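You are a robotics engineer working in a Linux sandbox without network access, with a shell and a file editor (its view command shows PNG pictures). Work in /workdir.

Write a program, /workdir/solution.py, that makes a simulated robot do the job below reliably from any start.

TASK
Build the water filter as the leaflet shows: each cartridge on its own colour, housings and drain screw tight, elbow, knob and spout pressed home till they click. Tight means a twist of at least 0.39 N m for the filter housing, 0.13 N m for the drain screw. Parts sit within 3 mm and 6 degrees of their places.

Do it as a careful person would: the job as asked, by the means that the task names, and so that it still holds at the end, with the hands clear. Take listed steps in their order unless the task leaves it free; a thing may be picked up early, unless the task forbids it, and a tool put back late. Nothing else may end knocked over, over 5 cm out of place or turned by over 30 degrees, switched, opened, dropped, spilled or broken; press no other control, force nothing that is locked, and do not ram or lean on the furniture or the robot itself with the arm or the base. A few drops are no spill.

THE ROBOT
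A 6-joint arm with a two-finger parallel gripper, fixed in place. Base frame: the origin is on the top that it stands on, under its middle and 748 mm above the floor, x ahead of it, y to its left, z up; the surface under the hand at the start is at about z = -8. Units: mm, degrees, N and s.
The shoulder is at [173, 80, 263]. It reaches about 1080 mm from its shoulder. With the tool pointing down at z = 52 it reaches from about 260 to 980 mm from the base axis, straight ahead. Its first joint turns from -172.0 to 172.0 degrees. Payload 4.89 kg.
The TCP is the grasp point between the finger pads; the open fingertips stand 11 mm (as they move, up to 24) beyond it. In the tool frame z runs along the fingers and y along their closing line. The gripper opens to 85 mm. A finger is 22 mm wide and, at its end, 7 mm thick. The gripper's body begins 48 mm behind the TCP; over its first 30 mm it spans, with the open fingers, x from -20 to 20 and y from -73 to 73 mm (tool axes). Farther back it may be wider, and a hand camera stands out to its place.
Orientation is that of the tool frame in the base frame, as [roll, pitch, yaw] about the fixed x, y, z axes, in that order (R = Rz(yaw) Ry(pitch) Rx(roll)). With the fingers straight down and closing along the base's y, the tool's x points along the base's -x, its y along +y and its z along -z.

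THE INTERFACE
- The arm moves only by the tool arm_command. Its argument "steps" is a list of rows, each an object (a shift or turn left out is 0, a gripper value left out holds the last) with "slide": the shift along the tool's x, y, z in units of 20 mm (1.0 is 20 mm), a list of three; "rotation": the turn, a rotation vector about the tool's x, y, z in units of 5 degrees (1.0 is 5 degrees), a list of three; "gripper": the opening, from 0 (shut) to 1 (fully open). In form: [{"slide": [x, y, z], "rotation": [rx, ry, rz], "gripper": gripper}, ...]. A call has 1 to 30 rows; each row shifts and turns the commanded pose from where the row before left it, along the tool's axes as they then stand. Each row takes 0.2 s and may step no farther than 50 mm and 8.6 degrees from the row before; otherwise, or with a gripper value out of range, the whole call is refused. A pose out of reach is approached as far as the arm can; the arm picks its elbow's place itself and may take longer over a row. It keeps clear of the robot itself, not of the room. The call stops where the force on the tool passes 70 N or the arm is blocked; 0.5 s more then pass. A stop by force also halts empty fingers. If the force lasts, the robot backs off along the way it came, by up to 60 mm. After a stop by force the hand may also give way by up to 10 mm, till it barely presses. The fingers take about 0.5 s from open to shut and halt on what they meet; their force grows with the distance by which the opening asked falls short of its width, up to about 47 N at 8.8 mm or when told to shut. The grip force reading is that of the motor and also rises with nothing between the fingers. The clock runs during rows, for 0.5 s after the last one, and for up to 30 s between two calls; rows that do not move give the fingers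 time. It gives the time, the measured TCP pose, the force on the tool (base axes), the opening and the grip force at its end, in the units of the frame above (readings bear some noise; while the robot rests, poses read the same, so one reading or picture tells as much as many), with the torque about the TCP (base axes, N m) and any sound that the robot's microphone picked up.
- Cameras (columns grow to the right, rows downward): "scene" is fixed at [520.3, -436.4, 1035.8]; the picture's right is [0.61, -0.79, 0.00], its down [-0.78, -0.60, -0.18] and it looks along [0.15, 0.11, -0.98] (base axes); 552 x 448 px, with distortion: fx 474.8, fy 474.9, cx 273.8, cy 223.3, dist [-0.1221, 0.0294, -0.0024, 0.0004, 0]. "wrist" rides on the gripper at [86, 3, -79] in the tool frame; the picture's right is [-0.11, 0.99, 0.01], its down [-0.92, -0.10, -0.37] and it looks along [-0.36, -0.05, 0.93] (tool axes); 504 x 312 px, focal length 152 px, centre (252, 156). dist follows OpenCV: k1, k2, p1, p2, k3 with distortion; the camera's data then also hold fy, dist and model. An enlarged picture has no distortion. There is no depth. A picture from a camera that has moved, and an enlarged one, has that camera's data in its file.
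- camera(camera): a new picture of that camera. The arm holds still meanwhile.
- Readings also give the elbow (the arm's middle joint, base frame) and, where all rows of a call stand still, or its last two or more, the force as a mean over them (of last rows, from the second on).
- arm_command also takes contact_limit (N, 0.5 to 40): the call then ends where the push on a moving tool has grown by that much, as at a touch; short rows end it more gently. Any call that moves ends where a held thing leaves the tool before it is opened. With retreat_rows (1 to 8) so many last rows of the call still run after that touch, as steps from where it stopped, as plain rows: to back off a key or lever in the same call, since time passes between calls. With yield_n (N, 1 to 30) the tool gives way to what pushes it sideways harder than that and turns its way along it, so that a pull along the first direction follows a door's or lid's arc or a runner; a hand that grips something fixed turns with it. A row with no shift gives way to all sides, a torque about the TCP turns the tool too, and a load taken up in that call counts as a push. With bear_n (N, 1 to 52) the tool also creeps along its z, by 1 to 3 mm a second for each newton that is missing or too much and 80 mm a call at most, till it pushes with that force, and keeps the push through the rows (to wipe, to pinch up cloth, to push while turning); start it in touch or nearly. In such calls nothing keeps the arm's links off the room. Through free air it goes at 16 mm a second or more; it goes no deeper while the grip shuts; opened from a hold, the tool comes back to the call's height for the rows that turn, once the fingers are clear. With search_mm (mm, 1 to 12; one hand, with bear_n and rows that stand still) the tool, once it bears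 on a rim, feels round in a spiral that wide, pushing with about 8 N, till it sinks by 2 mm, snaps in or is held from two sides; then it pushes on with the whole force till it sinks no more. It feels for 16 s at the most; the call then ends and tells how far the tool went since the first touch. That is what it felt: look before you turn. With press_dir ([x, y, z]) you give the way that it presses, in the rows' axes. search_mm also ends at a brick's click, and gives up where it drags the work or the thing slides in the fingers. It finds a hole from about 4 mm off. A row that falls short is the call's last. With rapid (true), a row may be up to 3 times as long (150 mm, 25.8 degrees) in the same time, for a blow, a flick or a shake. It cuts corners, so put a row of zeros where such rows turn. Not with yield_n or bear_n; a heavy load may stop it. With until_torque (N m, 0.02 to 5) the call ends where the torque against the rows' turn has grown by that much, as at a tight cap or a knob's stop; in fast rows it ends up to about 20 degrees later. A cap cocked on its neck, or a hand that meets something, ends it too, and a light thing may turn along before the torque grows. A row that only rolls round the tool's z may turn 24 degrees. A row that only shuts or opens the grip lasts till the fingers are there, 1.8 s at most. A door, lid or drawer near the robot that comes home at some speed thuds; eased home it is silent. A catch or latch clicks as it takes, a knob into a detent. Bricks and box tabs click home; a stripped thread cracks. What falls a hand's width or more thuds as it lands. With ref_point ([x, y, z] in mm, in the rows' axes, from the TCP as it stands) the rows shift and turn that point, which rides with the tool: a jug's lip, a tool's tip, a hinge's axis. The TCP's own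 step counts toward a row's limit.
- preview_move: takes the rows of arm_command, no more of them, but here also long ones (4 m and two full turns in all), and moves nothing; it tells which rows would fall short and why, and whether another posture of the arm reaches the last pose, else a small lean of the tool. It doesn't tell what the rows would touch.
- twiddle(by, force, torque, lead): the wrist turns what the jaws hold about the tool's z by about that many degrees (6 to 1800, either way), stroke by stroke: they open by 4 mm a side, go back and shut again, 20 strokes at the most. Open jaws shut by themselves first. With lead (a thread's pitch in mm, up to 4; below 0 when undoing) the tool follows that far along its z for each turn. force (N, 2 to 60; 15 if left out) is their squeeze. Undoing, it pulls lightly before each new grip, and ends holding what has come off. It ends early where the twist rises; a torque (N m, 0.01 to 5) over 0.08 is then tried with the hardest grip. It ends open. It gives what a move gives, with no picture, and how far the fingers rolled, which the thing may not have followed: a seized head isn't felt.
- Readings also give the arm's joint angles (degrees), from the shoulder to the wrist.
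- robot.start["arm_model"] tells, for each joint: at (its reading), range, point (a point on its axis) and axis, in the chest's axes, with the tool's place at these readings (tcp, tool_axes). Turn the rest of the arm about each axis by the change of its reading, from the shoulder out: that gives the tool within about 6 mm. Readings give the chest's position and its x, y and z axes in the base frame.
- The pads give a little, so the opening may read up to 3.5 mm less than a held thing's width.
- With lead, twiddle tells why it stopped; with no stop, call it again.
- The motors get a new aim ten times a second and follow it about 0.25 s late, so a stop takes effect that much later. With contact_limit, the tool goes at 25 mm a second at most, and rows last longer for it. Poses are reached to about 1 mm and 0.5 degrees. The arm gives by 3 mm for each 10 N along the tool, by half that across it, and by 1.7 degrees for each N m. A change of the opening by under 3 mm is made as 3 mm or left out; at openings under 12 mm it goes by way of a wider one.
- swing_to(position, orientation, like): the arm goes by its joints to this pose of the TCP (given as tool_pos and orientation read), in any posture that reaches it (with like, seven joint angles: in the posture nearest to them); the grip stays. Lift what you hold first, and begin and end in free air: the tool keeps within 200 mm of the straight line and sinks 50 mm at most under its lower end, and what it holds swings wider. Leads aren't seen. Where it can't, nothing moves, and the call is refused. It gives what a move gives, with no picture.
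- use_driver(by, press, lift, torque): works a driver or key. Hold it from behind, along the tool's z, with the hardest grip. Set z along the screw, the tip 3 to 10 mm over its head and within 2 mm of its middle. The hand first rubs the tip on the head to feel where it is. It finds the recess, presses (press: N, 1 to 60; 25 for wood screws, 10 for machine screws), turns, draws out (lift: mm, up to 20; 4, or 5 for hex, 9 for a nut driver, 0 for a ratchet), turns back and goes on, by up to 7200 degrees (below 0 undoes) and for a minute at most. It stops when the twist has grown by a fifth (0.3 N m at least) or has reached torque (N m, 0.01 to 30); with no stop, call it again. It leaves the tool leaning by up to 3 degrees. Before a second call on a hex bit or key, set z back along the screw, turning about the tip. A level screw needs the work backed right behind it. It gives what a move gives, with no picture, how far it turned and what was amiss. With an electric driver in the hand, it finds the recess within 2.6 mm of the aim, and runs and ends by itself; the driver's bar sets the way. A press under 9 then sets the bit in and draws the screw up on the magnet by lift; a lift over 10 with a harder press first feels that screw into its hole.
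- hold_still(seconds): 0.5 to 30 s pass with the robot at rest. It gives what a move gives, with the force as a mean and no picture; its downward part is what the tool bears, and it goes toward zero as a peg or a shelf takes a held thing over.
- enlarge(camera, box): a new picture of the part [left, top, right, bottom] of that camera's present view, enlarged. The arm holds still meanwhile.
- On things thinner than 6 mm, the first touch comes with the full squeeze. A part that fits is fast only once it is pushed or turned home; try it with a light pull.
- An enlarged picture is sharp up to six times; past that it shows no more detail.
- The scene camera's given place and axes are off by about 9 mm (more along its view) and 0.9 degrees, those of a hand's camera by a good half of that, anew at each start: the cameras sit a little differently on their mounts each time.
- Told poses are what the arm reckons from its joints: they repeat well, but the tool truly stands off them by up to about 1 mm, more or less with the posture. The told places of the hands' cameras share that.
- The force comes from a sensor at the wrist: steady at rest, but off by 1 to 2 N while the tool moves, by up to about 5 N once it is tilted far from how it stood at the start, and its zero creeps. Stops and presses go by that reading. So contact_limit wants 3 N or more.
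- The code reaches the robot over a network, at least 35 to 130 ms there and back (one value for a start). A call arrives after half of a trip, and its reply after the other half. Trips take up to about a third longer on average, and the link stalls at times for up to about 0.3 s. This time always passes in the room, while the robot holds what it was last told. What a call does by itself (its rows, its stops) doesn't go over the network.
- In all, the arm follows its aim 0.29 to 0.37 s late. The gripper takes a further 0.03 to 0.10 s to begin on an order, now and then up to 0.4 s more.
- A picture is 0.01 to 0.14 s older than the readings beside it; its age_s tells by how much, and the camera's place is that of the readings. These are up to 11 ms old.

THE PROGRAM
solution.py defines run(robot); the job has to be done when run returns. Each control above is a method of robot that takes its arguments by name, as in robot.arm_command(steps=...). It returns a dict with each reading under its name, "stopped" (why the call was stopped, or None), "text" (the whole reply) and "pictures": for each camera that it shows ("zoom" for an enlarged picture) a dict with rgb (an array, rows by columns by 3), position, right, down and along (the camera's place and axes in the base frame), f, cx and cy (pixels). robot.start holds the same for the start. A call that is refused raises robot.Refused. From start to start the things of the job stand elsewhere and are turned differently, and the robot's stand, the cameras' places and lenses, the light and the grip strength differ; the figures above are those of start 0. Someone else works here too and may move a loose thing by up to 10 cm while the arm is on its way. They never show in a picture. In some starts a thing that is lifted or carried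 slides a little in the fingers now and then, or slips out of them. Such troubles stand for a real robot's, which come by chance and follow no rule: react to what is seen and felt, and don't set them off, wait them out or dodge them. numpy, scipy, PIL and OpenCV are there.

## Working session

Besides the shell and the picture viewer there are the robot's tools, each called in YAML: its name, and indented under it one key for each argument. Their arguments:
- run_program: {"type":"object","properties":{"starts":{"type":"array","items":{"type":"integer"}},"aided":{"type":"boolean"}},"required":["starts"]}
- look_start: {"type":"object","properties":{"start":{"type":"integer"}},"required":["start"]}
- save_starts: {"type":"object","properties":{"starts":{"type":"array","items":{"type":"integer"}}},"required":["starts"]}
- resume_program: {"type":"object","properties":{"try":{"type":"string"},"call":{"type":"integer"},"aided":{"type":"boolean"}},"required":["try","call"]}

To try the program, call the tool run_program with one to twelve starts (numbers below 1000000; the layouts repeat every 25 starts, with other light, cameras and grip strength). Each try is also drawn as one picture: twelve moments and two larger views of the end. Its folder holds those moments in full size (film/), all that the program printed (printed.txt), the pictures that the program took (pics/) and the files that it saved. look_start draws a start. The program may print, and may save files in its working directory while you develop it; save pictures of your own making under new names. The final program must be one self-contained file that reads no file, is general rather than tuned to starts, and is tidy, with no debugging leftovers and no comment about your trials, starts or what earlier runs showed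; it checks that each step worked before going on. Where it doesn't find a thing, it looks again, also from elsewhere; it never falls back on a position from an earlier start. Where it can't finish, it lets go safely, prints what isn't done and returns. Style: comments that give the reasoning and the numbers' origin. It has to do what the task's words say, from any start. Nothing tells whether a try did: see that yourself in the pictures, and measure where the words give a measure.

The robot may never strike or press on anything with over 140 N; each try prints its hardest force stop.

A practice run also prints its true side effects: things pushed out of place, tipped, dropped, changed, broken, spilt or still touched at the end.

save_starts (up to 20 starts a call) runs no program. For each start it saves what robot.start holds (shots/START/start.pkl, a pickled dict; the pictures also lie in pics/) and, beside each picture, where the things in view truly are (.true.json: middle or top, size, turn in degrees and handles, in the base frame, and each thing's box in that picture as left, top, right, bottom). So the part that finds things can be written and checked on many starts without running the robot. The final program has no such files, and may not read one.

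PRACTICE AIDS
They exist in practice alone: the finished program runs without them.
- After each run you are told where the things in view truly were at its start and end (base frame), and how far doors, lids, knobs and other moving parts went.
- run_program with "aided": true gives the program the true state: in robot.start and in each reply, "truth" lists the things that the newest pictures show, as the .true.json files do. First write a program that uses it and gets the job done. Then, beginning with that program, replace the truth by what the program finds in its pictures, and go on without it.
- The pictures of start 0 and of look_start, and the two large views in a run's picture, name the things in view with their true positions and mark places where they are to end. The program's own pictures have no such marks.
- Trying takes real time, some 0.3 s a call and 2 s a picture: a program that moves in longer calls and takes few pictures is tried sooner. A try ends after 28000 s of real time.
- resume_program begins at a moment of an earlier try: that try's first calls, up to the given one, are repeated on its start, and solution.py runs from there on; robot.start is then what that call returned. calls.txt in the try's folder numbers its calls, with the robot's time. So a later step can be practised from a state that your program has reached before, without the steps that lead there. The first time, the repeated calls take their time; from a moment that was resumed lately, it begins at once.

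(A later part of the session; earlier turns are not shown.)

```bash
cd /workdir && cat src/e_search.py src/f_bench.py
```

```text
# How freely a fit may shift and turn a thing along and about x, y and z:
FLAT = (9, 9, 0.01, 0.01, 0.01, 5)  # a large one, flat on the table
RESTING = (9, 9, 0.3, 0.3, 0.3, 20)  # a part on a top of known height
SEATED = (0.8, 0.8, 6, 2, 2, 20)  # a part in its seat
SLIPPED = (3, 0.4, 4, 1, 10, 2)  # a part between the pads, in the tool's axes
LOOSE = (9, 9, 5, 6, 6, 20)


def colour_at(shots, points, solids=()):
    """The median colour of those of the points that the pictures show."""
    colours = np.concatenate([
        shot.colours(shot.project(points[shot.shows(points) & ~hidden(points, shot.eye, solids)])) for shot in shots])
    return np.median(colours, axis=0) if len(colours) else np.full(3, np.nan)


def suits(colour, kind):
    """Whether a part of that kind can have that colour, as a share of white; the bounds are wide on purpose."""
    red, green, blue = colour
    # The spout mirrors what is round it. The tubes are grey, where wood has 1.6 times as much red as blue.
    return {None: kind is SPOUT or red < 1.38 * blue, 'dark': max(colour) < 0.38, 'red': green < 0.68 * red,
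            'yellow': blue < 0.68 * green and 0.5 * red < green < 1.05 * red,
            'light': min(colour) > 0.28 and max(colour) < 1.4 * min(colour)}[kind.tone]


class Part:
    """One part of the kit, and where it was last seen."""

    def __init__(self, kind, scale, pose=None):
        self.kind, self.scale, self.pose = kind, scale, pose
        self.shape = Shape(kind.rods, scale)
        self.jutting = self.shape.skin[(self.shape.skin[:, 0] > 12 * scale) & (kind.period == 360)]
        self.failed_grasps, self.cramped = [], False
        self.doubted = None  # a spot where something else may have been taken for it
        self.at, self.facing = None, 0.0  # its place on the base, and its heading there
        self.under = None  # the part that goes into that place before it
        # Whether it is in that place, won't lift out of it, and has clicked or is tight.
        self.seated = self.stuck = self.fast = False
        self.proud = np.inf  # how far it stands above where it is when home

    @property
    def middle(self):
        return self.pose @ self.shape.middle

    def solids(self, pose=None):
        return [rod.placed(pose or self.pose) for rod in self.shape.rods]

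    def twins(self, pose):
        """The poses in which it looks as in this one, as far as they matter to where it is gripped."""
        if self.kind in (RING, KNOB):
            return [pose @ Pose(R=turn(UP * spin)) for spin in range(0, 360, self.kind.period or 15)]
        return [pose] + [pose @ tipped(2 * self.shape.middle[2], 180)] * self.kind.two_ended

    def rests(self):
        return [Pose(rest.p * self.scale, rest.R) for rest in self.kind.rests]

    def colour(self, pose, shots, solids):
        skin = np.concatenate([rod.skin(3.0) for rod in self.shape.rods if not rod.clear])
        return colour_at(shots, pose @ skin, list(solids) + [rod.placed(pose) for rod in self.shape.rods])

    def has_room(self, pose, solids):
        """Whether it is about clear of the solids at that pose. Only an upright part can have its foot in a hole."""
        sunk = np.any([solid.distance(pose @ self.shape.skin) < -2 for solid in solids], axis=0).mean()
        return sunk < 0.07 + 0.18 * (pose.z[2] > 0.9 and self.kind is not RING)

    def guesses(self, rest, places, shots, solids):
        """The likeliest poses in which it rests in that way on one of the places."""
        kind, shape = self.kind, self.shape
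        # The part turns about its core, so that the colour there holds for every heading.
        height, radius = np.multiply(kind.core, self.scale)
        core = rest @ (height * UP)
        rest = rest.shifted(core * (-1, -1, 0))
        if kind.tone:
            inner, outer = (standing_out(shots, kind.tone, places, core[2] * UP + size * spokes(count), solids)
                            for size, count in ((radius, 5), (radius + 26, 9)))
            # It is sought where the tone is strongest, and where it is most of an island.
            seeds = {tuple(places[seed] // 16): places[seed] for merit in (inner, np.maximum(inner - outer, 0))
                     for seed in best_apart(merit, places, 24, 8 + int(len(places) / 100 / shape.reach))}
            patches = [places[np.linalg.norm(places - seed, axis=1) < 16] for seed in seeds.values()]
        else:
            cells = np.unique(places[:, :2] // 80, axis=0, return_inverse=True)[1].ravel()
            patches = [places[cells == cell] for cell in range(cells.max() + 1)]
        # Headings are tried so closely that no end of the part is off by more than 4 mm.
        sweep = np.linalg.norm((rest @ shape.skin)[:, :2], axis=1).max()
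        round_from_above = abs(rest.z[2]) > 0.9 and kind.period < 360
        yaws = [0] if round_from_above else np.arange(0, 360, np.degrees(8 / sweep))
        merits, guesses = [], []
        for patch in patches:
            middle = patch.mean(axis=0)
            poses = [Pose(middle, turn(UP * yaw)) @ rest for yaw in yaws]
            near = in_the_way(solids, shots, middle, 2 * shape.reach + 20)
            if kind.tone and len(poses) > 30:
                # A long part's other end has the same tone, which rules most headings out.
                ends = np.array([pose @ shape.rods[0].circle(0.4, 0.9 * shape.rods[0].radii[0], 15)[0]
                                 for pose in poses])
                contrast = standing_out(shots, kind.tone, ends.reshape(-1, 3), np.zeros((1, 3)), near)
                poses = [poses[k] for k in np.argsort(-contrast.reshape(len(poses), -1).mean(axis=1))[:24]]
            scores = np.array([line_scores(shape, pose, patch - middle, shots, near) for pose in poses])
            for place in best_apart(scores.max(axis=0), patch, 32, 2):
                guesses.append(poses[scores[:, place].argmax()].shifted(patch[place] - middle))
                merits.append(scores[:, place].max() * self.has_room(guesses[-1], near))
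        middles = np.reshape([pose @ shape.middle for pose in guesses], (-1, 3))
        return [guesses[best] for best in best_apart(merits, middles, 10, 10)]

    def prop_up(self, pose, eye, shots, solids=()):
        """The best fit among the raised and tilted poses that look much like this one to the eye."""
        if self.kind is RING:
            poses = [Pose(pose.p, turn(tilt)) for tilt in ground_grid((0, 0), 42, 0, 6)]
            shifts = np.concatenate([ground_grid((0, 0), 12, rise, 2) for rise in range(-12, 25, 3)])
            return seek(self.shape, poses, shifts, shots, LOOSE, solids, score=red_scores)
        shape, middle = self.shape, pose @ self.shape.middle
        sight = (eye - middle) / (eye - middle)[2]
        step = 48 / np.ceil(shape.reach / 12)
        # An end that rises along the sight line moves aside too, which turns the part.
        poses = [pose.turned(turn(tilt + UP * (yaw + cross(tilt, pose.z) * cross(pose.z, sight))), middle)
                 for tilt in ground_grid((0, 0), 48, 0, step) for yaw in (-0.7 * step, 0, 0.7 * step)]
        shifts = np.concatenate([ground_grid(rise * sight, 10.5, rise) for rise in range(-15, 46, 5)])
        return seek(shape, poses, shifts, shots, LOOSE, solids)

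    def search(self, rest, places, shots, solids, white, propped):
        """(merit, pose) for where it may be on one of the places, at rest in that way or propped up."""
        if propped:
            # In a single view a part that is propped up looks much as it does lying flat.
            finds = [self.prop_up(pose, shot.eye, shots)
                     for shot in shots for pose in self.guesses(rest, places, [shot], ())[:3]]
        else:
            finds = [fit(self.shape, pose, shots, RESTING, 4.0, solids)
                     for pose in self.guesses(rest, places, shots, solids)]
        for pose, share in finds:
            if suits(self.colour(pose, shots, solids) / white, self.kind):
                # A single view doesn't tell how high a thing is, so it is easier to deceive.
                yield share * min(0.7 * sum(shot.shows(pose @ self.shape.middle) for shot in shots), 1), pose


def best_apart(scores, points, gap, count):
    """The numbers of the best-scoring points that lie at least that far apart."""
    scores = np.array(scores, float)
    for _ in range(count):
        if scores.any():
            best = scores.argmax()
            scores[np.linalg.norm(points - points[best], axis=1) < gap] = 0
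            yield best


def in_the_way(solids, shots, centre, radius):
    """Those of the solids that may hide some of a ball in one of the pictures."""
    lines = np.concatenate([np.linspace(centre, shot.eye, 30) for shot in shots])
    return [solid for solid in solids if solid.distance(lines).min() < radius + 12]


def find_table_end(shots, frame):
    """A frame on the table's end, x outward, where the wood meets the bluish edging; None if that doesn't show."""
    x, y = np.meshgrid(np.arange(200, 800, 2.0), np.arange(-400, 400, 8.0))
    best = (0.4, None)
    for yaw in np.arange(-12, 12.1, 0.5):
        turned, total, count = frame.turned(turn(UP * yaw)), 0.0, 20
        points = turned @ np.dstack([x, y, 0 * x])
        for shot in shots:
            blue = np.log(shot.colours(shot.project(points)) + 8) @ (-1, 0, 1)
            seen = shot.shows(points)
            seen = seen[:, 3:] & seen[:, :-3]
            total = total + np.sum(seen * np.clip(2 * (blue[:, 3:] - blue[:, :-3]), -1, 1), axis=0)
            count = count + seen.sum(axis=0)
        if np.max(total / count) > best[0]:
            best = np.max(total / count), turned.shifted((x[0, np.argmax(total / count)] + 3) * turned.x)
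    return best[1]


def find_boards(shots, table, white):
    """The leaflets as boxes that take in the stand behind them.

    Any long straight edge may be a board's foot; it is one where, all round the rim, the paper is
    nearly white and lighter than what lies beyond.
    """
    corners = np.array([(x * BOARD_WIDTH / 2, 0, z * BOARD_HEIGHT) for x, z in ((-1, 0), (1, 0), (1, 1), (-1, 1))])
    sides = list(zip(corners, np.roll(corners, -1, axis=0)))
    rim = np.concatenate([np.linspace(a, b, 14)[1:-1] for a, b in sides])
    inward = np.repeat([4 * cross(unit(b - a), EY) for a, b in sides], 12, axis=0)
    light = [cv2.dilate(np.log(TONES['light'](*cv2.split(shot.rgb / white)) + 0.05), np.ones((3, 3), np.uint8))
             for shot in shots]

    def merits(pose, size, shifts, first=None):
        total, count = 0.0, 30
        for shot, image in zip(shots, light):
            inner, outer = (pose @ (size * rim + side * inward)[:first] + shifts[:, None] for side in (1, -1))
            seen = shot.shows(inner) & shot.shows(outer)
            paper, beyond = sample(image, shot.project(inner)), sample(image, shot.project(outer))
            votes = np.where(paper > np.log(0.68), np.clip((paper - beyond) / 0.3, -0.5, 1), -0.5)
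            total, count = total + (seen * votes).sum(axis=1), count + seen.sum(axis=1)
        return total / count

    feet = []
    for shot, image in zip(shots, light):
        lines = cv2.createLineSegmentDetector(scale=0.5).detect((200 + 75 * image).clip(0, 255).astype(np.uint8))[0]
        for rays in shot.rays(np.reshape([] if lines is None else lines, (-1, 2, 2))):
            a, b = shot.eye + rays * (table + 2 - shot.eye[2]) / rays[:, 2:]
            if rays[:, 2].max() < -0.4 and 80 < dist(a, b) < 1.5 * BOARD_WIDTH:
                along = unit(b - a) * np.sign(cross(b - a, a - shot.eye)[2])
                pose = Pose((a + b) / 2, turn(UP * heading(along)) @ turn(-EX * BOARD_LEAN))
                feet.append((merits(pose, dist(a, b) / BOARD_WIDTH, np.zeros((1, 3)), 12)[0], pose))
    guesses, boards = [], []
    for _, pose in sorted(feet, key=lambda foot: -foot[0])[:16]:
        shifts = np.outer(np.arange(-200, 201, 5), pose.x)
        for size in np.arange(0.9, 1.35, 0.02):
            scores = merits(pose, size, shifts)
            guesses.append((scores.max(), pose.shifted(shifts[scores.argmax()]), size))
    for merit, pose, size in sorted(guesses, key=lambda guess: -guess[0]):
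        board = Box(size * corners[0], size * corners[2] + 100 * EY, pose)
        if merit > 0.26 and all(dist(board.middle, other.middle) > BOARD_WIDTH for other in boards):
            boards.append(board)
            board.merit = merit  # DEV
    return boards


# --------------------------------------------------------------------------------------------------
# The bench: what is known to stand where.
# --------------------------------------------------------------------------------------------------

# Tall parts come first, so that what they hide is allowed for when the others are sought.
KIT = [(TUBE, 3), (SPOUT, 1), (RING, 3)] + [(kind, 1) for kind in CARTRIDGES[::-1]] + [
    (HOUSING, 3), (KNOB, 1), (SCREW, 1), (ELBOW, 1)]
BENCH_RADIUS = 620.0  # how far round the base they are sought
PLAIN = 0.44  # a part plainly shows where this share of its outline does; a lookalike gives up to 0.42


class Bench:
    def __init__(self):
        self.base = self.centre = self.rack = self.ridge = self.white = None
        self.scale, self.table = 1.0, 0.0
        self.boards, self.walls, self.discs, self.parts = [], [], [], []
        self.unsure = []  # the solids of a part that is being sought, where it was last seen
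        self.held = self.hold = None  # the part in the jaws, and its pose in the tool frame

    def set_up(self, base, scale, shots):
        self.base, self.centre, self.scale, self.table = base, base.p, scale, base.p[2]
        # The flat tops of the ports tell what white looks like in this light.
        self.white = colour_at(shots, np.array([self.on_base(port + 7.5 * level(angle), PORT_TOP)
                                                for port in PORTS for angle in (0, 120, 240)]))
        self.boards = find_boards(shots, self.table, self.white)
        self.place_walls(shots)

    def disc_colours(self, shots):
        """The kind of cartridge for each boss: the order in which the discs best show their tones."""
        discs = [np.array([self.on_base(at + 13.4 * level(angle), DISC_TOP) for angle in range(0, 360, 15)])
                 for at in BOSSES]
        logs = [np.log(colour_at(shots, disc, self.solids()) + 8) for disc in discs]
        return max(itertools.permutations(CARTRIDGES),
                   key=lambda kinds: sum(TONES[kind.tone](*log) for kind, log in zip(kinds, logs)))

    def on_base(self, at, height):
        return self.base @ (self.scale * (at + height * UP))

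    def seat(self, part, height):
        """The part's pose in its place on the base, with its foot at that height."""
        return Pose(self.on_base(part.at, height), self.base.R @ turn(UP * part.facing))

    def assembly(self):
        """The shape of the base with all that is on it."""
        return Shape([rod.placed(Pose(), self.scale) for rod in BASE_RODS]
                     + [rod.placed(self.base.inverse()) for part in self.parts if part.seated for rod in part.solids()])

    def move_base(self, pose):
        for part in self.parts:
            if part.seated:
                part.pose = pose @ self.base.inverse() @ part.pose
        self.base = pose

    def tops(self):
        """The flat things that a part can rest on, beside the table."""
        plate = self.base and PLATE.placed(self.base, self.scale)
        return [top for top in (plate, self.rack, self.ridge) if top]

    def solids(self, without=None):
        """All that can hide a part."""
        return (self.boards + self.tops()
                + [rod.placed(self.base, self.scale) for rod in BASE_RODS + BOSS_CORES if self.base]
                + [solid for part in self.parts if part is not without and part.pose for solid in part.solids()])

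    def obstacles(self, without=None):
        """All that the arm can hit: also the table, the walls, and the robot's own stand and foot."""
        return self.solids(without) + self.unsure + self.walls + [
            Box((-2000, -2000, -2000), (2000, 2000, self.table)), Box((-160, -160, -20), (160, 160, 0)),
            Rod((60, 0, 0), (60, 0, 350), 90)]

    def place_walls(self, shots):
        """The bench is in a corner: one wall is behind the leaflets, the other beyond its right end."""
        if self.boards:
            board = min(self.boards, key=lambda board: dist(board.middle, self.centre))
            frame = Pose(self.centre, turn(UP * heading(board.pose.x)))
            end = find_table_end(shots, frame)
            # In pictures of the room they stand at least 50 mm behind the leaflet and 12 beyond the wood.
            back = Pose(board.pose @ (board.half * (0, -1, 1)), (end or frame).R @ turn(UP * 90))
            self.walls = [Box((gap, -2000, -2000), (500, 2000, 2000), side) for gap, side in ((50, back), (12, end)) if side]

    def push_walls_back(self):
        """No wall can stand nearer than where a part has been seen."""
        skin = np.concatenate([part.pose @ part.shape.skin for part in self.parts if part.pose] + [[self.centre]])
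        self.walls = [wall.placed(Pose(max(-wall.distance(skin).min(), 0) * wall.pose.x)) for wall in self.walls]

    def floor_at(self, point):
        """The height of the table or the flat top under the point; the ridge is too narrow to count."""
        under = np.r_[point[:2], self.table + 1]
        return max([self.table] + [top.middle[2] + top.half[2] for top in self.tops()
                                   if top is not self.ridge and top.distance(under) < 0])

    def places(self, centre, radius):
        """Points on the table, or on what stands flat on it, where a part may be."""
        places = ground_grid(centre, radius, self.table)
        for board in self.boards:
            local = board.pose.local(places)
            places = places[(local[:, 1] < -board.half[1]) | (np.abs(local[:, 0]) > board.half[0])]
        for wall in self.walls:
            places = places[wall.distance(places) > -20]
        for top in self.tops():
            places[top.distance(places + UP) < 0, 2] = top.middle[2] + top.half[2]
        return places

    def spare_poses(self, part):
        """The part's usual rests on a roomy spot within easy reach. Other work lies farther from the base."""
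        spots = ground_grid(self.centre, 290, self.table, 15)
        room = np.min([solid.distance(spots + 5 * UP) for solid in self.solids(part)], axis=0)
        # The base gets more room than the rest, because it grows tall.
        room = np.minimum(room, self.tops()[0].distance(spots) - 40)
        spot = spots[np.argmax(np.minimum(room, 100) - 0.3 * np.abs(np.linalg.norm(spots, axis=1) - 600))]
        return [rest.shifted(spot - (rest @ part.shape.middle) * (1, 1, 0)) for rest in part.rests()[:2]]

    def ways_to_rest(self, part, places):
        """(rest, places) for how and where the part may be, first as it comes and then after a fall."""
        kind, scale = part.kind, self.scale
        on_table = np.c_[places[:, :2], np.full(len(places), self.table)]
        if kind is RING:
            yield Pose(), on_table + scale * RIDGE_TOP * UP
        elif kind is TUBE:
            yield Pose(), on_table + scale * RACK_TUBES[0, 2] * UP
        elif kind is SPOUT and self.rack:
            # Its hole is at one end of the rack, and it leans toward its hook there.
            ends = np.abs(self.rack.pose.local(on_table))[:, :2] - scale * RACK_SPOUT[:2]
            yield tipped(0, 4), on_table[np.hypot(*ends.T) < 14] + scale * RACK_SPOUT[2] * UP
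        for rest in part.rests():
            yield rest, places

    def can_be(self, part, pose, solids):
        taken = [other.middle for other in self.parts
                 if other is not part and other.pose and (other.kind is part.kind or not other.seated)]
        return part.has_room(pose, solids) and all(
            dist(pose @ part.shape.middle, spot) > 20 for spot in taken + [part.doubted] if spot is not None)

    def candidates(self, part, shots, places, thorough=False):
        """(merit, pose) for where the part may be: where it plainly shows as that is found, then the rest."""
        solids, finds = self.solids(part), []

        def best_finds(least):
            while finds and max(merit for merit, _ in finds) > least:
                merit, pose = max(finds, key=lambda find: find[0])
                finds[:] = [find for find in finds if dist(find[1] @ part.shape.middle, pose @ part.shape.middle) > 20]
                note('  candidate', part.kind.name, '%.2f' % merit, pose @ part.shape.middle, pose.z[2])  # DEV
                yield merit, pose

        for propped, (rest, spots) in itertools.product((False, True)[:1 + thorough], self.ways_to_rest(part, places)):
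            if len(spots):
                finds += [find for find in part.search(rest, spots, shots, solids, self.white, propped)
                          if self.can_be(part, find[1], solids)]
                yield from best_finds(PLAIN if part.kind.tone else 0.8 * PLAIN)
        yield from best_finds(0.22)

    def take_stock(self, shots):
        """Find the kit's parts round the base. Gives those that didn't show plainly."""
        doubtful = []
        for kind, count in KIT:
            finds = self.candidates(Part(kind, self.scale), shots, self.places(self.base.p, BENCH_RADIUS))
            finds = list(itertools.islice(finds, count))
            if kind is TUBE:
                finds = [(1, pose) for pose in self.find_rack([pose for _, pose in finds], shots)] or finds
            for merit, pose in finds + [(0, None)] * (count - len(finds)):
                self.parts.append(Part(kind, self.scale, pose))
                doubtful += self.parts[-1:] * int(merit < PLAIN)
            if kind is RING and len(finds) > 1:
                self.ridge = self.ridge_under([pose.p for _, pose in finds])
        return doubtful

    def find_rack(self, tubes, shots):
        """Place the rack by any two of its row of tubes, which is on its far side. Gives the row."""
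        shape = Shape([TUBE.rods[0].placed(Pose(at)) for at in RACK_TUBES], self.scale)
        slots, finds = RACK_TUBES * self.scale, []
        for (a, b), (first, second) in itertools.product(itertools.permutations(tubes, 2),
                                                         itertools.combinations(slots, 2)):
            if abs(dist(a.p, b.p) - dist(first, second)) < 6 and cross(a.p - self.base.p, b.p - a.p)[2] > 0:
                axes = turn(UP * heading(b.p - a.p))
                finds.append(fit(shape, Pose(a.p - axes @ first, axes), shots, FLAT))
        pose, share = max(finds, key=share_of, default=(None, 0))
        self.rack_merit = sorted({round(find[1], 2) for find in finds})[::-1]  # DEV
        if share < 0.25:
            return []
        self.rack = RACK.placed(pose, self.scale)
        return [Pose(pose @ slot) for slot in slots]

    def ridge_under(self, feet):
        """The ridge is some 20 mm wide and runs through the row of rings."""
        a, b = max(itertools.combinations(feet, 2), key=lambda pair: dist(*pair))
        half = dist(a, b) / 2 + 40
        frame = Pose(np.r_[(a + b)[:2] / 2, self.table], turn(UP * heading(b - a)))
        return Box((-half, -13, 0), (half, 13, RIDGE_TOP * self.scale - 1), frame)
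```

```bash
cd /workdir && cat src/g_plan.py
```

```text
# --------------------------------------------------------------------------------------------------
# Planning: how to hold a part, where to look from, and how to get there without touching anything.
# --------------------------------------------------------------------------------------------------

ROOM = 12.0  # more room than this round the hand is no better
STRADDLE = 16.0  # the jaws come down this much wider than what they are to grip
RELEASE = 10.0  # and open by this much to let go
LIFT = 20.0  # a straight lift that frees a part from any hole that it stands in
CLUTTER = 110.0  # a loose thing that has been moved unseen may stand this high over the table
DETOUR = 20.0  # the cost of setting a part down to grip it anew; an easy move costs about 10

Move = collections.namedtuple('Move', 'cost grasp goal')
cost_of = operator.attrgetter('cost')


def slant(tool):
    """The cost of leaning the hand: an upright one grips deepest and sees best."""
    return (angle_between(tool.z, -UP) / 25) ** 2


class Obstacles:
    def __init__(self, solids):
        self.solids = solids
        self.middles = np.reshape([solid.middle for solid in solids], (-1, 3))
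        self.reaches = np.reshape([solid.reach for solid in solids], (-1, 1))

    def gaps(self, spheres):
        """How near the spheres come to each of the solids that are close by."""
        near = cdist(self.middles, spheres[:, :3]) < self.reaches + spheres[:, 3] + 2 * ROOM
        return [(solid.distance(spheres[row, :3]) - spheres[row, 3]).min()
                for solid, row in zip(self.solids, near) if row.any()]


class Grasp:
    """A pose of the tool on a part, and the part's width there."""

    def __init__(self, tool, part_pose, width, cost):
        self.tool, self.width, self.cost = tool, width, cost
        self.hold = tool.inverse() @ part_pose
        self.opening = min(width + STRADDLE, FULL_OPENING)


class Planner:
    def __init__(self, arm, camera, bench):
        self.arm, self.kinematics, self.lens, self.bench = arm, arm.kinematics, camera.lens, bench

    def body(self, opening, load=()):
        """The hand, and the points of what it holds, as spheres in the tool frame."""
        hand = hand_spheres(opening, self.lens)
        # Only the fingertips are meant to come close to things; the rest is also less well measured.
        return np.concatenate([hand + np.outer(hand[:, 2] < -20, (0, 0, 0, 3)),
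                               np.c_[np.reshape(load, (-1, 3)), np.ones(len(load))]])

    def gaps(self, pose, q, body, obstacles):
        """The gaps round hand and arm."""
        body = carried(pose, body)
        arm, links = self.kinematics.bulk(q)
        return np.array(obstacles.gaps(np.concatenate([body, arm + (0, 0, 0, 10)]))
                        + [(link.distance(body[:, :3]) - body[:, 3]).min() for link in links])

    def strain(self, pose, body, obstacles):
        """A cost for being near things and near the joints' limits; infinite where it can't be."""
        q = self.kinematics.joints(pose)
        if q is None:
            return np.inf
        gaps = self.gaps(pose, q, body, obstacles)
        if gaps.min() < 0.5:
            return np.inf
        spare = np.minimum(q - self.kinematics.low, self.kinematics.high - q)
        return (np.sum(np.maximum(ROOM / gaps - 1, 0)) + np.sum(np.maximum(20 - spare, 0) ** 2) / 30
                + abs(q[5]) / 120)

    def height(self, pose, body):
        return (body[:, :3] @ pose.R[2] - body[:, 3]).min() + pose.p[2] - self.bench.table

    def lifted(self, pose, by):
        """The pose that much higher, and drawn in as far as the arm's reach then asks."""
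        for inward in np.r_[0, np.geomspace(3, 300, 30)]:
            higher = pose.shifted(by * UP - inward * level(heading(pose.p)))
            if self.kinematics.joints(higher) is not None:
                return higher
        return pose

    def rise(self, pose, body, height, back=0.0, spacing=15.0):
        """Poses that lead back along the fingers and then up, till all of the body is that high."""
        way = [pose.shifted(-by * pose.z) for by in np.arange(0, back + 1, spacing)]
        climb = height - self.height(way[-1], body)
        count = int(np.ceil(climb / spacing - 0.1))
        return way + [self.lifted(way[-1], climb * (k + 1) / count) for k in range(count)]

    def way_out(self, pose, opening, obstacles, height):
        """The cost and the poses of the better way for the open hand to go from the pose, or to come."""
        body, best = self.body(opening), (np.inf, None)
        for back in (0.0, 45.0):
            worst, way = 0.0, self.rise(pose, body, height, back)
            for at in way:
                worst = max(worst, back / 45 + self.strain(at, body, obstacles))
                if worst >= best[0]:
                    break
            if worst < best[0] or not back:
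                best = worst, way
        return best if best[0] < np.inf and all(map(self.arm.can_reach, (pose, best[1][-1]))) else (np.inf, best[1])

    def route(self, start, goal, body, obstacles):
        """Poses that lead up, across by the joints, and down to the goal, and whether each is tight."""
        best = (-np.inf, None)
        for height in ([0] if dist(start.p[:2], goal.p[:2]) < 100 else []) + [CLUTTER + 30, 190, 250, 330]:
            up, down = self.rise(start, body, height, spacing=30), self.rise(goal, body, height, spacing=30)[::-1]
            first, last = (self.kinematics.joints(pose) for pose in (up[-1], down[0]))
            first = self.arm.q if first is None else first
            if not self.arm.can_reach(down[0]):
                continue
            over = [self.kinematics.chain(q)[1] for q in np.linspace(first, last, 21)]
            rows = sum(max(dist(a.p, b.p) / 36, a.angle_to(b) / 6.3) for a, b in zip(over, over[1:]))
            over = [self.kinematics.chain(q)[1] for q in np.linspace(first, last, int(rows) + 2)[1:-1]]
            over = [self.lifted(pose, max(height - self.height(pose, body), 0)) for pose in over]
            # The arm lags and cuts corners on its way across, so it needs more room there.
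            way = [(pose, self.least_gap(pose, body, obstacles) - need)
                   for leg, need in ((up[1:] + up[1:][-1:], 1), (over, 18), (down[:1] + down, 1)) for pose in leg]
            least = min(spare for _, spare in way)
            if least > best[0]:
                best = least, [(pose, spare < 0) for pose, spare in way + way[-1:]]
            if least >= 0:
                break
        if best[0] < -17:
            raise Trouble('no free way there')
        return best[1]

    def least_gap(self, pose, body, obstacles):
        q = self.kinematics.joints(pose)
        return -99.0 if q is None else self.gaps(pose, q, body, obstacles).min()

    def viewpoint(self, points, body, part, earlier, distance):
        """A pose that shows the points, which may be the part's, from another side than the earlier eyes."""
        target, options = points.mean(axis=0), []
        points = points[::len(points) // 40 + 1]
        # These sight lines (in the tool frame) pass the open fingers and lie well inside the picture.
        sights = unit([(-0.3, 0, 1), (0.1, 0, 1), (-0.2, 0.55, 1), (-0.2, -0.55, 1)])
        for azimuth, tilt, sight, far in itertools.product(range(0, 360, 30), range(-45, 46, 15), sights, (1, 1.4)):
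            axes = tool_axes(heading(self.arm.pose.y) + azimuth, tilt)
            eye = target - far * distance * axes @ sight
            pose = Pose(eye - axes @ self.lens.p, axes)
            q = self.kinematics.joints(pose)
            if q is not None:
                alike = sum(max(45 - angle_between(eye - target, other - target), 0) for other in earlier)
                flat = max(angle_between(eye - target, UP) - 30, 0)
                options.append((np.abs(q - self.arm.q).max() / 10 + alike / 2 + flat / 3 + 5 * far, eye, pose))
        solids, obstacles = self.bench.solids(part), Obstacles(self.bench.obstacles(self.bench.held))
        best = (np.inf, None)
        for cost, eye, pose in sorted(options, key=lambda option: option[0]):
            if cost < best[0] and self.height(pose, body) > CLUTTER:
                cost += 30 * hidden(points, eye, solids).mean()
                if cost < best[0] and self.least_gap(pose, body, obstacles) > 20 and self.arm.can_reach(pose):
                    best = cost, pose
        if best[1] is None:
            raise Trouble('no place to look from')
        return best[1]

    def grasps(self, part, pose, grips):
        """Every way to grip the part at that pose with the jaws level."""
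        # In a cramped spot the jaws may turn the part as they shut, and take it with the pads' edges.
        skews, asides = ((0, -15, 15, -30, 30), (0, -6, 6)) if part.cramped else ((0,), (0,))
        for (rank, (x, z, width, closing)), twin, skew in itertools.product(enumerate(grips), part.twins(pose), skews):
            width, point = width * part.scale, twin @ (part.scale * np.array([x, 0, z]))
            twin, floor = twin.turned(turn(UP * skew), point), self.bench.floor_at(point)
            first = heading(twin.R.T @ cross(UP, twin.z))
            lines = [level(first + angle) for angle in range(0, 360, 15)] if closing is None else [closing, -closing]
            for line, tilt, aside in itertools.product(lines @ twin.R.T, range(-60, 61, 10), asides):
                if abs(line[2]) < (0.2 if closing is None else 0.39):
                    axes = tool_axes(heading(line) + 90, tilt)
                    tip = point + axes @ (aside, 0, GRIP_DEPTH * part.scale)
                    # The lower corner of a tilted pad has to stay off what the part lies on.
                    tip[2] = max(tip[2], floor + 1.1 + PAD_WIDTH / 2 * abs(axes[2, 0]))
                    tool = Pose(tip - tip_length(width) * axes[:, 2], axes)
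                    failures = sum(tool.angle_to(other) < 25 for other in part.failed_grasps)
                    # The camera has to see the spout's foot to bring it to its port, and then its hook to turn it true.
                    blind = part.kind is SPOUT and tool.x @ twin.x * (-1 if part.seated else 1) > 0.45
                    # The jaws set a round part square between them.
                    square = swing_onto(twin.z, twin.z - (twin.z @ tool.y) * tool.y * (closing is None))
                    yield Grasp(tool, twin.turned(square, point), width,
                                2 * rank + slant(tool) + 6 * failures + 15 * blind + abs(skew) + 2 * abs(aside))

    def picks(self, part, pose, grasps, others):
        """Those of the grasps that the hand can get to among the other solids, the best first."""
        around, including = Obstacles(others), Obstacles(others + part.solids(pose))
        queue = [(grasp.cost, number, 0, grasp) for number, grasp in enumerate(grasps)
                 if self.kinematics.joints(grasp.tool.shifted(LIFT * UP)) is not None]
        # Each further check can only add to a grasp's cost, so it is made only for the best so far.
        heapq.heapify(queue)
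        while queue and queue[0][0] < np.inf:
            _, number, checks, grasp = heapq.heappop(queue)
            if checks == 0:
                grasp.cost += self.strain(grasp.tool, self.body(grasp.width), around) / 2
            elif checks == 1:
                grasp.cost += self.way_out(grasp.tool, grasp.opening, including, self.hover(part, pose))[0]
            else:
                yield grasp
                continue
            heapq.heappush(queue, (grasp.cost, number, checks + 1, grasp))

    def hover(self, part, pose):
        """The height from which the hand comes down on a part."""
        return max(CLUTTER, (pose @ part.shape.skin)[:, 2].max() + 20 - self.bench.table)

    def put_cost(self, part, grasp, pose, drop, around):
        """The cost of setting the part down at the pose, from that far above, and leaving it."""
        tool, opening = pose @ grasp.hold.inverse(), grasp.width + RELEASE
        cost = self.strain(tool.shifted(drop * UP), self.body(opening), around)
        jutting = np.c_[pose @ part.jutting, np.zeros(len(part.jutting))]
        if cost == np.inf or pose.z[2] > 0.9 and min(around.gaps(jutting), default=ROOM) < 6:
            return np.inf
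        including = Obstacles(around.solids + part.solids(pose))
        return cost + self.way_out(tool, opening, including, self.hover(part, pose))[0]

    def moves(self, part, pose, goal, drop, any_heading=False):
        """Ways to bring the part from the pose to the goal, the best first."""
        period = 0 if any_heading else part.kind.period
        pivot = goal.p if abs(goal.z[2]) > 0.5 else goal @ part.shape.middle
        grasps = []
        for grasp in self.grasps(part, pose, part.kind.grips):
            # A round part that is laid down is rolled so that the hand comes from above.
            rolls = part.kind.period < 360 and abs(goal.z[2]) < 0.5
            grasp.goal = goal @ Pose(R=turn(-UP * heading(grasp.hold.R[2]) * rolls))
            tool = grasp.goal @ grasp.hold.inverse()
            if tool.z[2] < -0.45 and abs(tool.y[2]) < 0.5:
                grasp.cost += slant(tool)
                grasps.append(grasp)
        around, known, best = Obstacles(self.bench.obstacles(part)), {}, {}
        for grasp in self.picks(part, pose, grasps, around.solids):
            if best and grasp.cost > min(map(cost_of, best.values())) + 12 * any_heading:
                break
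            facing = heading((grasp.goal @ grasp.hold.inverse()).y)
            for spin in np.arange(0, 360, period) if period else np.arange(0, 360, 15) - facing:
                put = grasp.goal.turned(turn(UP * spin), pivot)
                tool = put @ grasp.hold.inverse()
                key = (*np.round(np.r_[tool.p / 2, 20 * tool.x]), len(part.jutting) and round(heading(put.y)))
                if key not in known:
                    known[key] = self.put_cost(part, grasp, put, drop, around)
                cost, sector = grasp.cost + known[key], round(heading(put.x + put.z) / 30) % 12
                if cost < best.get(sector, [np.inf])[0]:
                    best[sector] = Move(cost, grasp, put)
        return sorted(best.values(), key=cost_of)

    def moves_aside(self, part):
        return sorted((move for goal in self.bench.spare_poses(part)
                       for move in self.moves(part, part.pose, goal, LIFT, any_heading=True)), key=cost_of)

    def move_to_seat(self, part, pose):
        """The best move into the seat. A part that has to face a certain way may get there by stages."""
        seat, drop = self.bench.seat(part, part.kind.rest), part.scale * (part.kind.entry - part.kind.rest) + LIFT
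        moves = self.moves(part, pose, seat, drop) + [Move(np.inf, None, None)]
        if part.kind.period == 360 and moves[0].cost > 1.5 * DETOUR:
            wrong = pose.angle_to(seat) if dist(pose.p, seat.p) < 9 else 360
            moves += [Move(cost + DETOUR * (1 + put.angle_to(seat) / 180), grasp, put)
                      for cost, grasp, put in self.moves(part, pose, seat, drop, any_heading=True)
                      if put.angle_to(seat) < wrong - 25]
        return min(moves, key=cost_of)

    def next_move(self, part):
        """The move into the seat, or else one to a spot where the part can be gripped better."""
        best = self.move_to_seat(part, part.pose)
        bearable = (3 + (part.kind.period == 360)) * DETOUR
        for move in self.moves_aside(part) if best.cost > bearable else ():
            if move.cost + bearable < best.cost:
                onward = self.move_to_seat(part, move.goal).cost
                best = min(best, move._replace(cost=move.cost + DETOUR + onward), key=cost_of)
        if best.cost > 8 * DETOUR and not part.cramped:
            part.cramped = True
            return self.next_move(part)
        if best.cost == np.inf:
            raise Trouble('no way to grip it')
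        return best

    def pick_cost(self, part, more=()):
        """The cost of just getting hold of the part, perhaps with more solids in the way."""
        grasps = self.grasps(part, part.pose, part.kind.grips) if part.pose else ()
        picks = self.picks(part, part.pose or Pose(), grasps, self.bench.obstacles(part) + list(more))
        return next(map(cost_of, picks), np.inf)

    def hemmed_in(self, part):
        """Whether the part will be much harder to get at once the housings stand on the base."""
        housings = [rod.placed(Pose(self.bench.on_base(at, HOUSING.home)), part.scale)
                    for at in BOSSES for rod in HOUSING.rods]
        return (min(rod.distance(part.middle) for rod in housings) < 150
                and self.pick_cost(part, housings) > self.pick_cost(part) + 2 * DETOUR)

    def way_to_unload(self, part, grasp):
        """The spare pose in which the part, held as it is, is best set down."""
        around, options = Obstacles(self.bench.obstacles(part)), [Move(np.inf, grasp, None)]
        rolls = range(0, 360, part.kind.period or 30)
        for rest, spin, roll in itertools.product(self.bench.spare_poses(part), range(0, 360, 45), rolls):
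            goal = rest.turned(turn(UP * spin), rest @ part.shape.middle) @ Pose(R=turn(UP * roll))
            cost = slant(goal @ grasp.hold.inverse())
            if cost < 8:
                options.append(Move(cost + self.put_cost(part, grasp, goal.shifted(2 * UP), LIFT, around), grasp, goal))
        return min(options, key=cost_of).goal

    def rolls(self, point, opening, obstacles):
        """The widest run of poses, 5 degrees apart, in which the upright hand has room at the point."""
        body, runs = self.body(opening), [[]]
        upright = Pose(point, tool_axes(heading(point) + 180))
        q = self.kinematics.joints(upright)
        for roll in range(-165, 166, 5) if q is not None else ():
            pose = upright @ Pose(R=turn(UP * (roll - q[5])))
            if self.least_gap(pose, body, obstacles) > 0.5:
                runs[-1].append(pose)
            else:
                runs.append([])
        if not any(runs):
            raise Trouble('no room for the hand there')
        return max(runs, key=len)
```

```bash
cd /workdir && cat src/h_scout.py
```

```text
# --------------------------------------------------------------------------------------------------
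# Looking round: the robot moves its camera to find the base and the parts.
# --------------------------------------------------------------------------------------------------

# Views of the whole bench as heading from the base's, distance and tilt: two of the near half and
# two of the far one. They are taken from above the leaflets, which stand 290 mm high.
OVERVIEWS = [(28, 450, 0), (9, 740, -15), (-16, 770, -20), (-22, 450, 0)]
OVERVIEW_HEIGHT = 420.0
SURE = 0.4  # in a close view, a part is there if this share of its outline is


class Scout:
    def __init__(self, robot):
        self.arm = Arm(robot)
        self.camera, self.bench = Camera(self.arm), Bench()
        self.planner = Planner(self.arm, self.camera, self.bench)

    def body(self):
        part = self.bench.held
        return self.planner.body(self.arm.opening, self.bench.hold @ part.shape.skin if part else ())

    def keep_track(self):
        """Update where the held part is. Jaws that have shut have lost it."""
        bench = self.bench
        if bench.held:
            bench.held.pose = self.arm.pose @ bench.hold
            if self.arm.opening < 2:
                bench.held = None
                raise Trouble('it has slipped out of the jaws')
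            if 'left the tool' in str(self.arm.stopped):
                raise Trouble('it is slipping')

    def travel(self, goal):
        arm, bench = self.arm, self.bench
        arm.unloaded()
        way = self.planner.route(arm.pose, goal, self.body(), Obstacles(bench.obstacles(bench.held)))
        # A tight stretch is taken slowly, ready to stop at a touch.
        for tight, stretch in itertools.groupby(way, key=lambda step: step[1]):
            arm.follow([pose for pose, _ in stretch], **({'contact_limit': 12} if tight else {}))
            note('  tight', arm.pose.p) if tight else 0  # DEV
            self.keep_track()
            if arm.stopped:
                raise Blocked(arm.stopped)

    def overview(self, bearing, radius, tilt):
        self.travel(Pose(radius * level(bearing) + OVERVIEW_HEIGHT * UP, tool_axes(bearing + 180, tilt)))
        return self.camera.panorama()

    def overviews(self):
        return [self.overview(heading(self.bench.base.p) + aside, radius, tilt) for aside, radius, tilt in OVERVIEWS]

    def survey(self):
        """Find the base, learn the camera's error on it, and take stock of the parts."""
        bench, camera = self.bench, self.camera
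        for bearing in (-15, 25, -55, 65):
            shots = [self.overview(bearing, 520, 0)]
            base, scale, share = find_base(shots)
            if share > 0.45:
                break
        else:
            raise Trouble('the filter base is nowhere to be seen')
        bench.base = base
        shots += self.overviews()
        base, scale, camera.correction = calibrate(base, scale, shots, camera.correction, (18, 6, 2))
        bench.set_up(base, scale, shots)
        close = self.round_base()
        base, bench.scale, camera.correction = calibrate(base, scale, shots + close, camera.correction, (9, 2, 1))
        bench.boards = [board.placed(base @ bench.base.inverse()) for board in bench.boards]
        bench.base, bench.table = base, base.p[2]
        bench.discs = bench.disc_colours(close)
        for part in bench.take_stock(shots):
            if not (part.pose and self.inspect(part)):
                self.search(part, shots, bench.places(bench.centre, BENCH_RADIUS))
        bench.push_walls_back()

    def round_base(self):
        """Close views of the base. The camera's offset shows only where the hand turns between them."""
        bench, planner = self.bench, self.planner
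        points = bench.base @ Shape(BASE_RODS, bench.scale).skin
        body, obstacles = self.body(), Obstacles(bench.obstacles())
        shots = []
        for aside, tilt in ((110, 35), (180, 20), (180, -30), (260, -20)):
            axes = tool_axes(heading(bench.base.p) + aside, tilt)
            pose = Pose(points.mean(axis=0) - axes @ (self.camera.lens.p + 280 * unit((-0.1, 0, 1))), axes)
            # The parts aren't found yet; the tallest of them stands 160 mm high.
            pose = planner.rise(pose, body, 185)[-1]
            if planner.least_gap(pose, body, obstacles) > 20 and self.arm.can_reach(pose):
                self.travel(pose)
                shots.append(self.camera.look(points, 15, 0.6))
        return shots

    def views(self, part, points, distance, pixel_size, count=2):
        """Pictures of the points from several sides."""
        shots = []
        for _ in range(count):
            self.travel(self.planner.viewpoint(points, self.body(), part, [shot.eye for shot in shots], distance))
            shots.append(self.camera.look(points, 15, pixel_size))
        return shots

    def glance(self, part, spread=RESTING, least=SURE):
        """Match the part in a picture taken from where the hand is."""
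        return self.match(part, [self.camera.look(part.pose @ part.shape.skin)], spread, least)

    def inspect(self, part):
        """The same, but more freely and from two sides."""
        return self.match(part, self.views(part, part.pose @ part.shape.skin, 230, 0.45), LOOSE, SURE)

    def match(self, part, shots, spread, least):
        """Refine the part's pose. False if it isn't there, None if too little of it is in view to tell."""
        shape, guess, solids = part.shape, part.pose, self.bench.solids(part)
        if max(shot.share_in_view(shape, guess, solids) for shot in shots) < 0.35:
            note('  hidden', part.kind.name)  # DEV
            return None
        pose, share = fit(shape, guess, shots, spread, 5.0, solids)
        # A part that has shifted, leant over or turned still has some of its lines in place, so these are tried too.
        hooked = part.kind is SPOUT and guess.z[2] > 0.9
        leans = ground_grid((0, 0), 12 * (hooked or spread == LOOSE and abs(guess.z[2]) > 0.15), 0, 3)
        shifts = ground_grid((0, 0), 15 if spread[0] > 1 else 2.4, 0, 1.2)
        for turns in [leans] + [np.outer(range(-20, 21, 4), UP)] * int(hooked and spread[5] > 10):
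            low_end = min(guess.p, guess @ (2 * shape.middle * UP), key=lambda end: end[2])
            other, rival = seek(shape, [guess.turned(turn(guess.R @ by), low_end) for by in turns], shifts, shots, spread, solids)
            if rival > share + (0.05 if dist(other @ shape.middle, pose @ shape.middle) > 4 else 0.15) and (
                    part.has_room(other, solids) or not part.has_room(pose, solids)):
                note('  rival %.2f %.2f' % (share, rival), other.p - pose.p)  # DEV
                guess, pose, share = other, other, rival
        if spread in (SEATED, LOOSE) if part.kind is RING else spread == LOOSE and least < share < 0.6:
            other, rival = part.prop_up(pose, shots[0].eye, shots, solids)
            note('    tried %.2f %.2f' % (share, rival), other.p - pose.p, angle_between(other.z, UP), part.has_room(other, solids))  # DEV
            if rival > share + (0.04 if part.kind is RING else 0.15) and part.has_room(other, solids):
                note('  propped %.2f %.2f' % (share, rival), other.p - pose.p)  # DEV
                pose, share = other, rival
        note('  match', part.kind.name, len(shots), '%.2f' % share, pose @ part.shape.middle - part.middle, '%.1f' % angle_between(pose.z, part.pose.z), _true(part, pose))  # DEV
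        # A bare boss has much the outline of a ring, and a wooden edge that of a tube, but not their colours.
        red, green, _ = colour = part.colour(pose, shots, solids) / self.bench.white
        there = bool(share > least and {RING: green < 0.8 * red, TUBE: suits(colour, TUBE)}.get(part.kind, True))
        if there:
            part.pose = pose
        return there

    def search(self, part, shots, places):
        """Take a close look at where these pictures suggest that the part is. False if it isn't there."""
        part.pose = None
        for _, part.pose in itertools.islice(self.bench.candidates(part, shots, places, thorough=True), 6):
            if self.inspect(part):
                return True
        part.pose = None
        return False

    def find(self, part):
        """Find a part that may not be where it was: there, then round there, then all over the bench."""
        bench, last = self.bench, part.pose
        try:
            if last:
                bench.unsure, places = part.solids(), bench.places(part.middle, 170)
                if part.at is not None:
                    bench.unsure += part.solids(bench.seat(part, part.kind.rest))
                if part.doubted is None and self.inspect(part):
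                    return
                if self.search(part, self.views(part, places, 330, 1.1, 3), places):
                    return
            if not self.search(part, self.overviews(), bench.places(bench.centre, BENCH_RADIUS)):
                raise Trouble('it is nowhere to be seen')
        except Trouble:
            part.pose = last
            raise
        finally:
            bench.unsure, part.doubted = [], None
            bench.push_walls_back()

    def sight_base(self):
        """Measure the base anew from where the hand is. False if it had to be sought from elsewhere."""
        bench = self.bench
        shape = bench.assembly()
        solids = [solid for part in bench.parts if part.pose and not part.seated for solid in part.solids()]
        shot = self.camera.look(bench.base @ shape.skin, 15, 0.9)
        pose, share = fit(shape, bench.base, [shot], FLAT, 5.0, solids)
        if share < 0.55:
            # Turned a little, it still has some of its lines in place.
            poses = [bench.base.turned(turn(UP * yaw)) for yaw in np.arange(-9, 10, 1.5)]
            pose, share = max((pose, share), seek(shape, poses, ground_grid((0, 0), 14, 0, 2), [shot], FLAT, solids),
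                              key=share_of)
        note('  base %.2f' % share, pose.p - bench.base.p, '%.2f' % pose.angle_to(bench.base), pose.p)  # DEV
        if share > 0.33:
            bench.move_base(pose)
            return True
        for radius, sweep in ((130, 30), (200, 180)):
            places = ground_grid(bench.base.p, radius + 100, bench.table + 50, 40)
            shots = self.views(None, places, 2 * radius + 120, 1.1)
            poses = [bench.base.turned(turn(UP * yaw)) for yaw in np.arange(-sweep, sweep, 2.5)]
            pose, share = seek(shape, poses, ground_grid((0, 0), radius, 0), shots, FLAT)
            note('  base sought %.2f' % share, pose.p - bench.base.p, '%.2f' % pose.angle_to(bench.base), pose.p)  # DEV
            if share > 0.33:
                bench.move_base(pose)
                return False
        raise Trouble('the base is nowhere to be seen')

    def sight_seat(self, part):
        """The same, and most closely where the part is to go."""
        bench = self.bench
        if not self.sight_base():
            return False
        seat = bench.seat(part, 0)
        guide = Shape(PORT_RODS if part.kind.entry == PORT_TOP else BOSS_RODS, bench.scale)
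        shot = self.camera.look(seat @ guide.skin, 8, 0.3)
        solids = [solid for solid in bench.solids() if solid.distance(seat @ guide.skin).max() > 2]
        pose, share = fit(guide, seat, [shot], (0.7, 0.7, 0.01, 0.01, 0.01, 0.01), 2.0, solids)
        note('  guide %.2f' % share, pose.p - seat.p)  # DEV
        if share > 0.3:
            bench.move_base(bench.base.shifted(pose.p - seat.p))
        return True

    def sight_hold(self):
        """See whether the held part has slid in the jaws, and allow for it."""
        arm, bench = self.arm, self.bench
        part, pose, shape = bench.held, arm.pose @ bench.hold, bench.held.shape
        pads = arm.pose @ Pose((tip_length(arm.opening) - GRIP_DEPTH) * UP)
        shot = self.camera.look(pose @ shape.skin, 15)
        stayed = fit(shape, pose, [shot], np.full(6, 0.3), 1.5, frame=pads)[1]
        slid, share = fit(shape, pose, [shot], SLIPPED, 5.0, frame=pads)
        if stayed < SURE:
            shot = self.camera.look(pose @ shape.skin, 20 + shape.reach, 0.6)
            poses = [pose.turned(turn(angle * pads.y), pads.p) for angle in np.arange(-45, 45, 120 / shape.reach)]
            shifts = ground_grid((0, 0), 18, 0, 1.5)[:, [0, 2, 1]] @ pads.R.T
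            slid, share = max((slid, share), seek(shape, poses, shifts, [shot], SLIPPED, frame=pads), key=share_of)
        # One view tells little along its sight lines, so only a shift across them counts.
        before, after = pose @ shape.skin, slid @ shape.skin
        aside = np.linalg.norm(np.cross(after - before, unit(before - shot.eye)), axis=1).max()
        note('  in hand %.2f %.2f aside %.1f' % (stayed, share, aside), arm.pose.R.T @ (slid @ shape.middle - pose @ shape.middle), turn_vector(arm.pose.R.T @ slid.R @ pose.R.T @ arm.pose.R), _true(part, pose), _true(part, slid))  # DEV
        if aside > 1.2 and share > max(stayed + 0.05, 0.3):
            bench.hold = arm.pose.inverse() @ slid
        self.keep_track()
```

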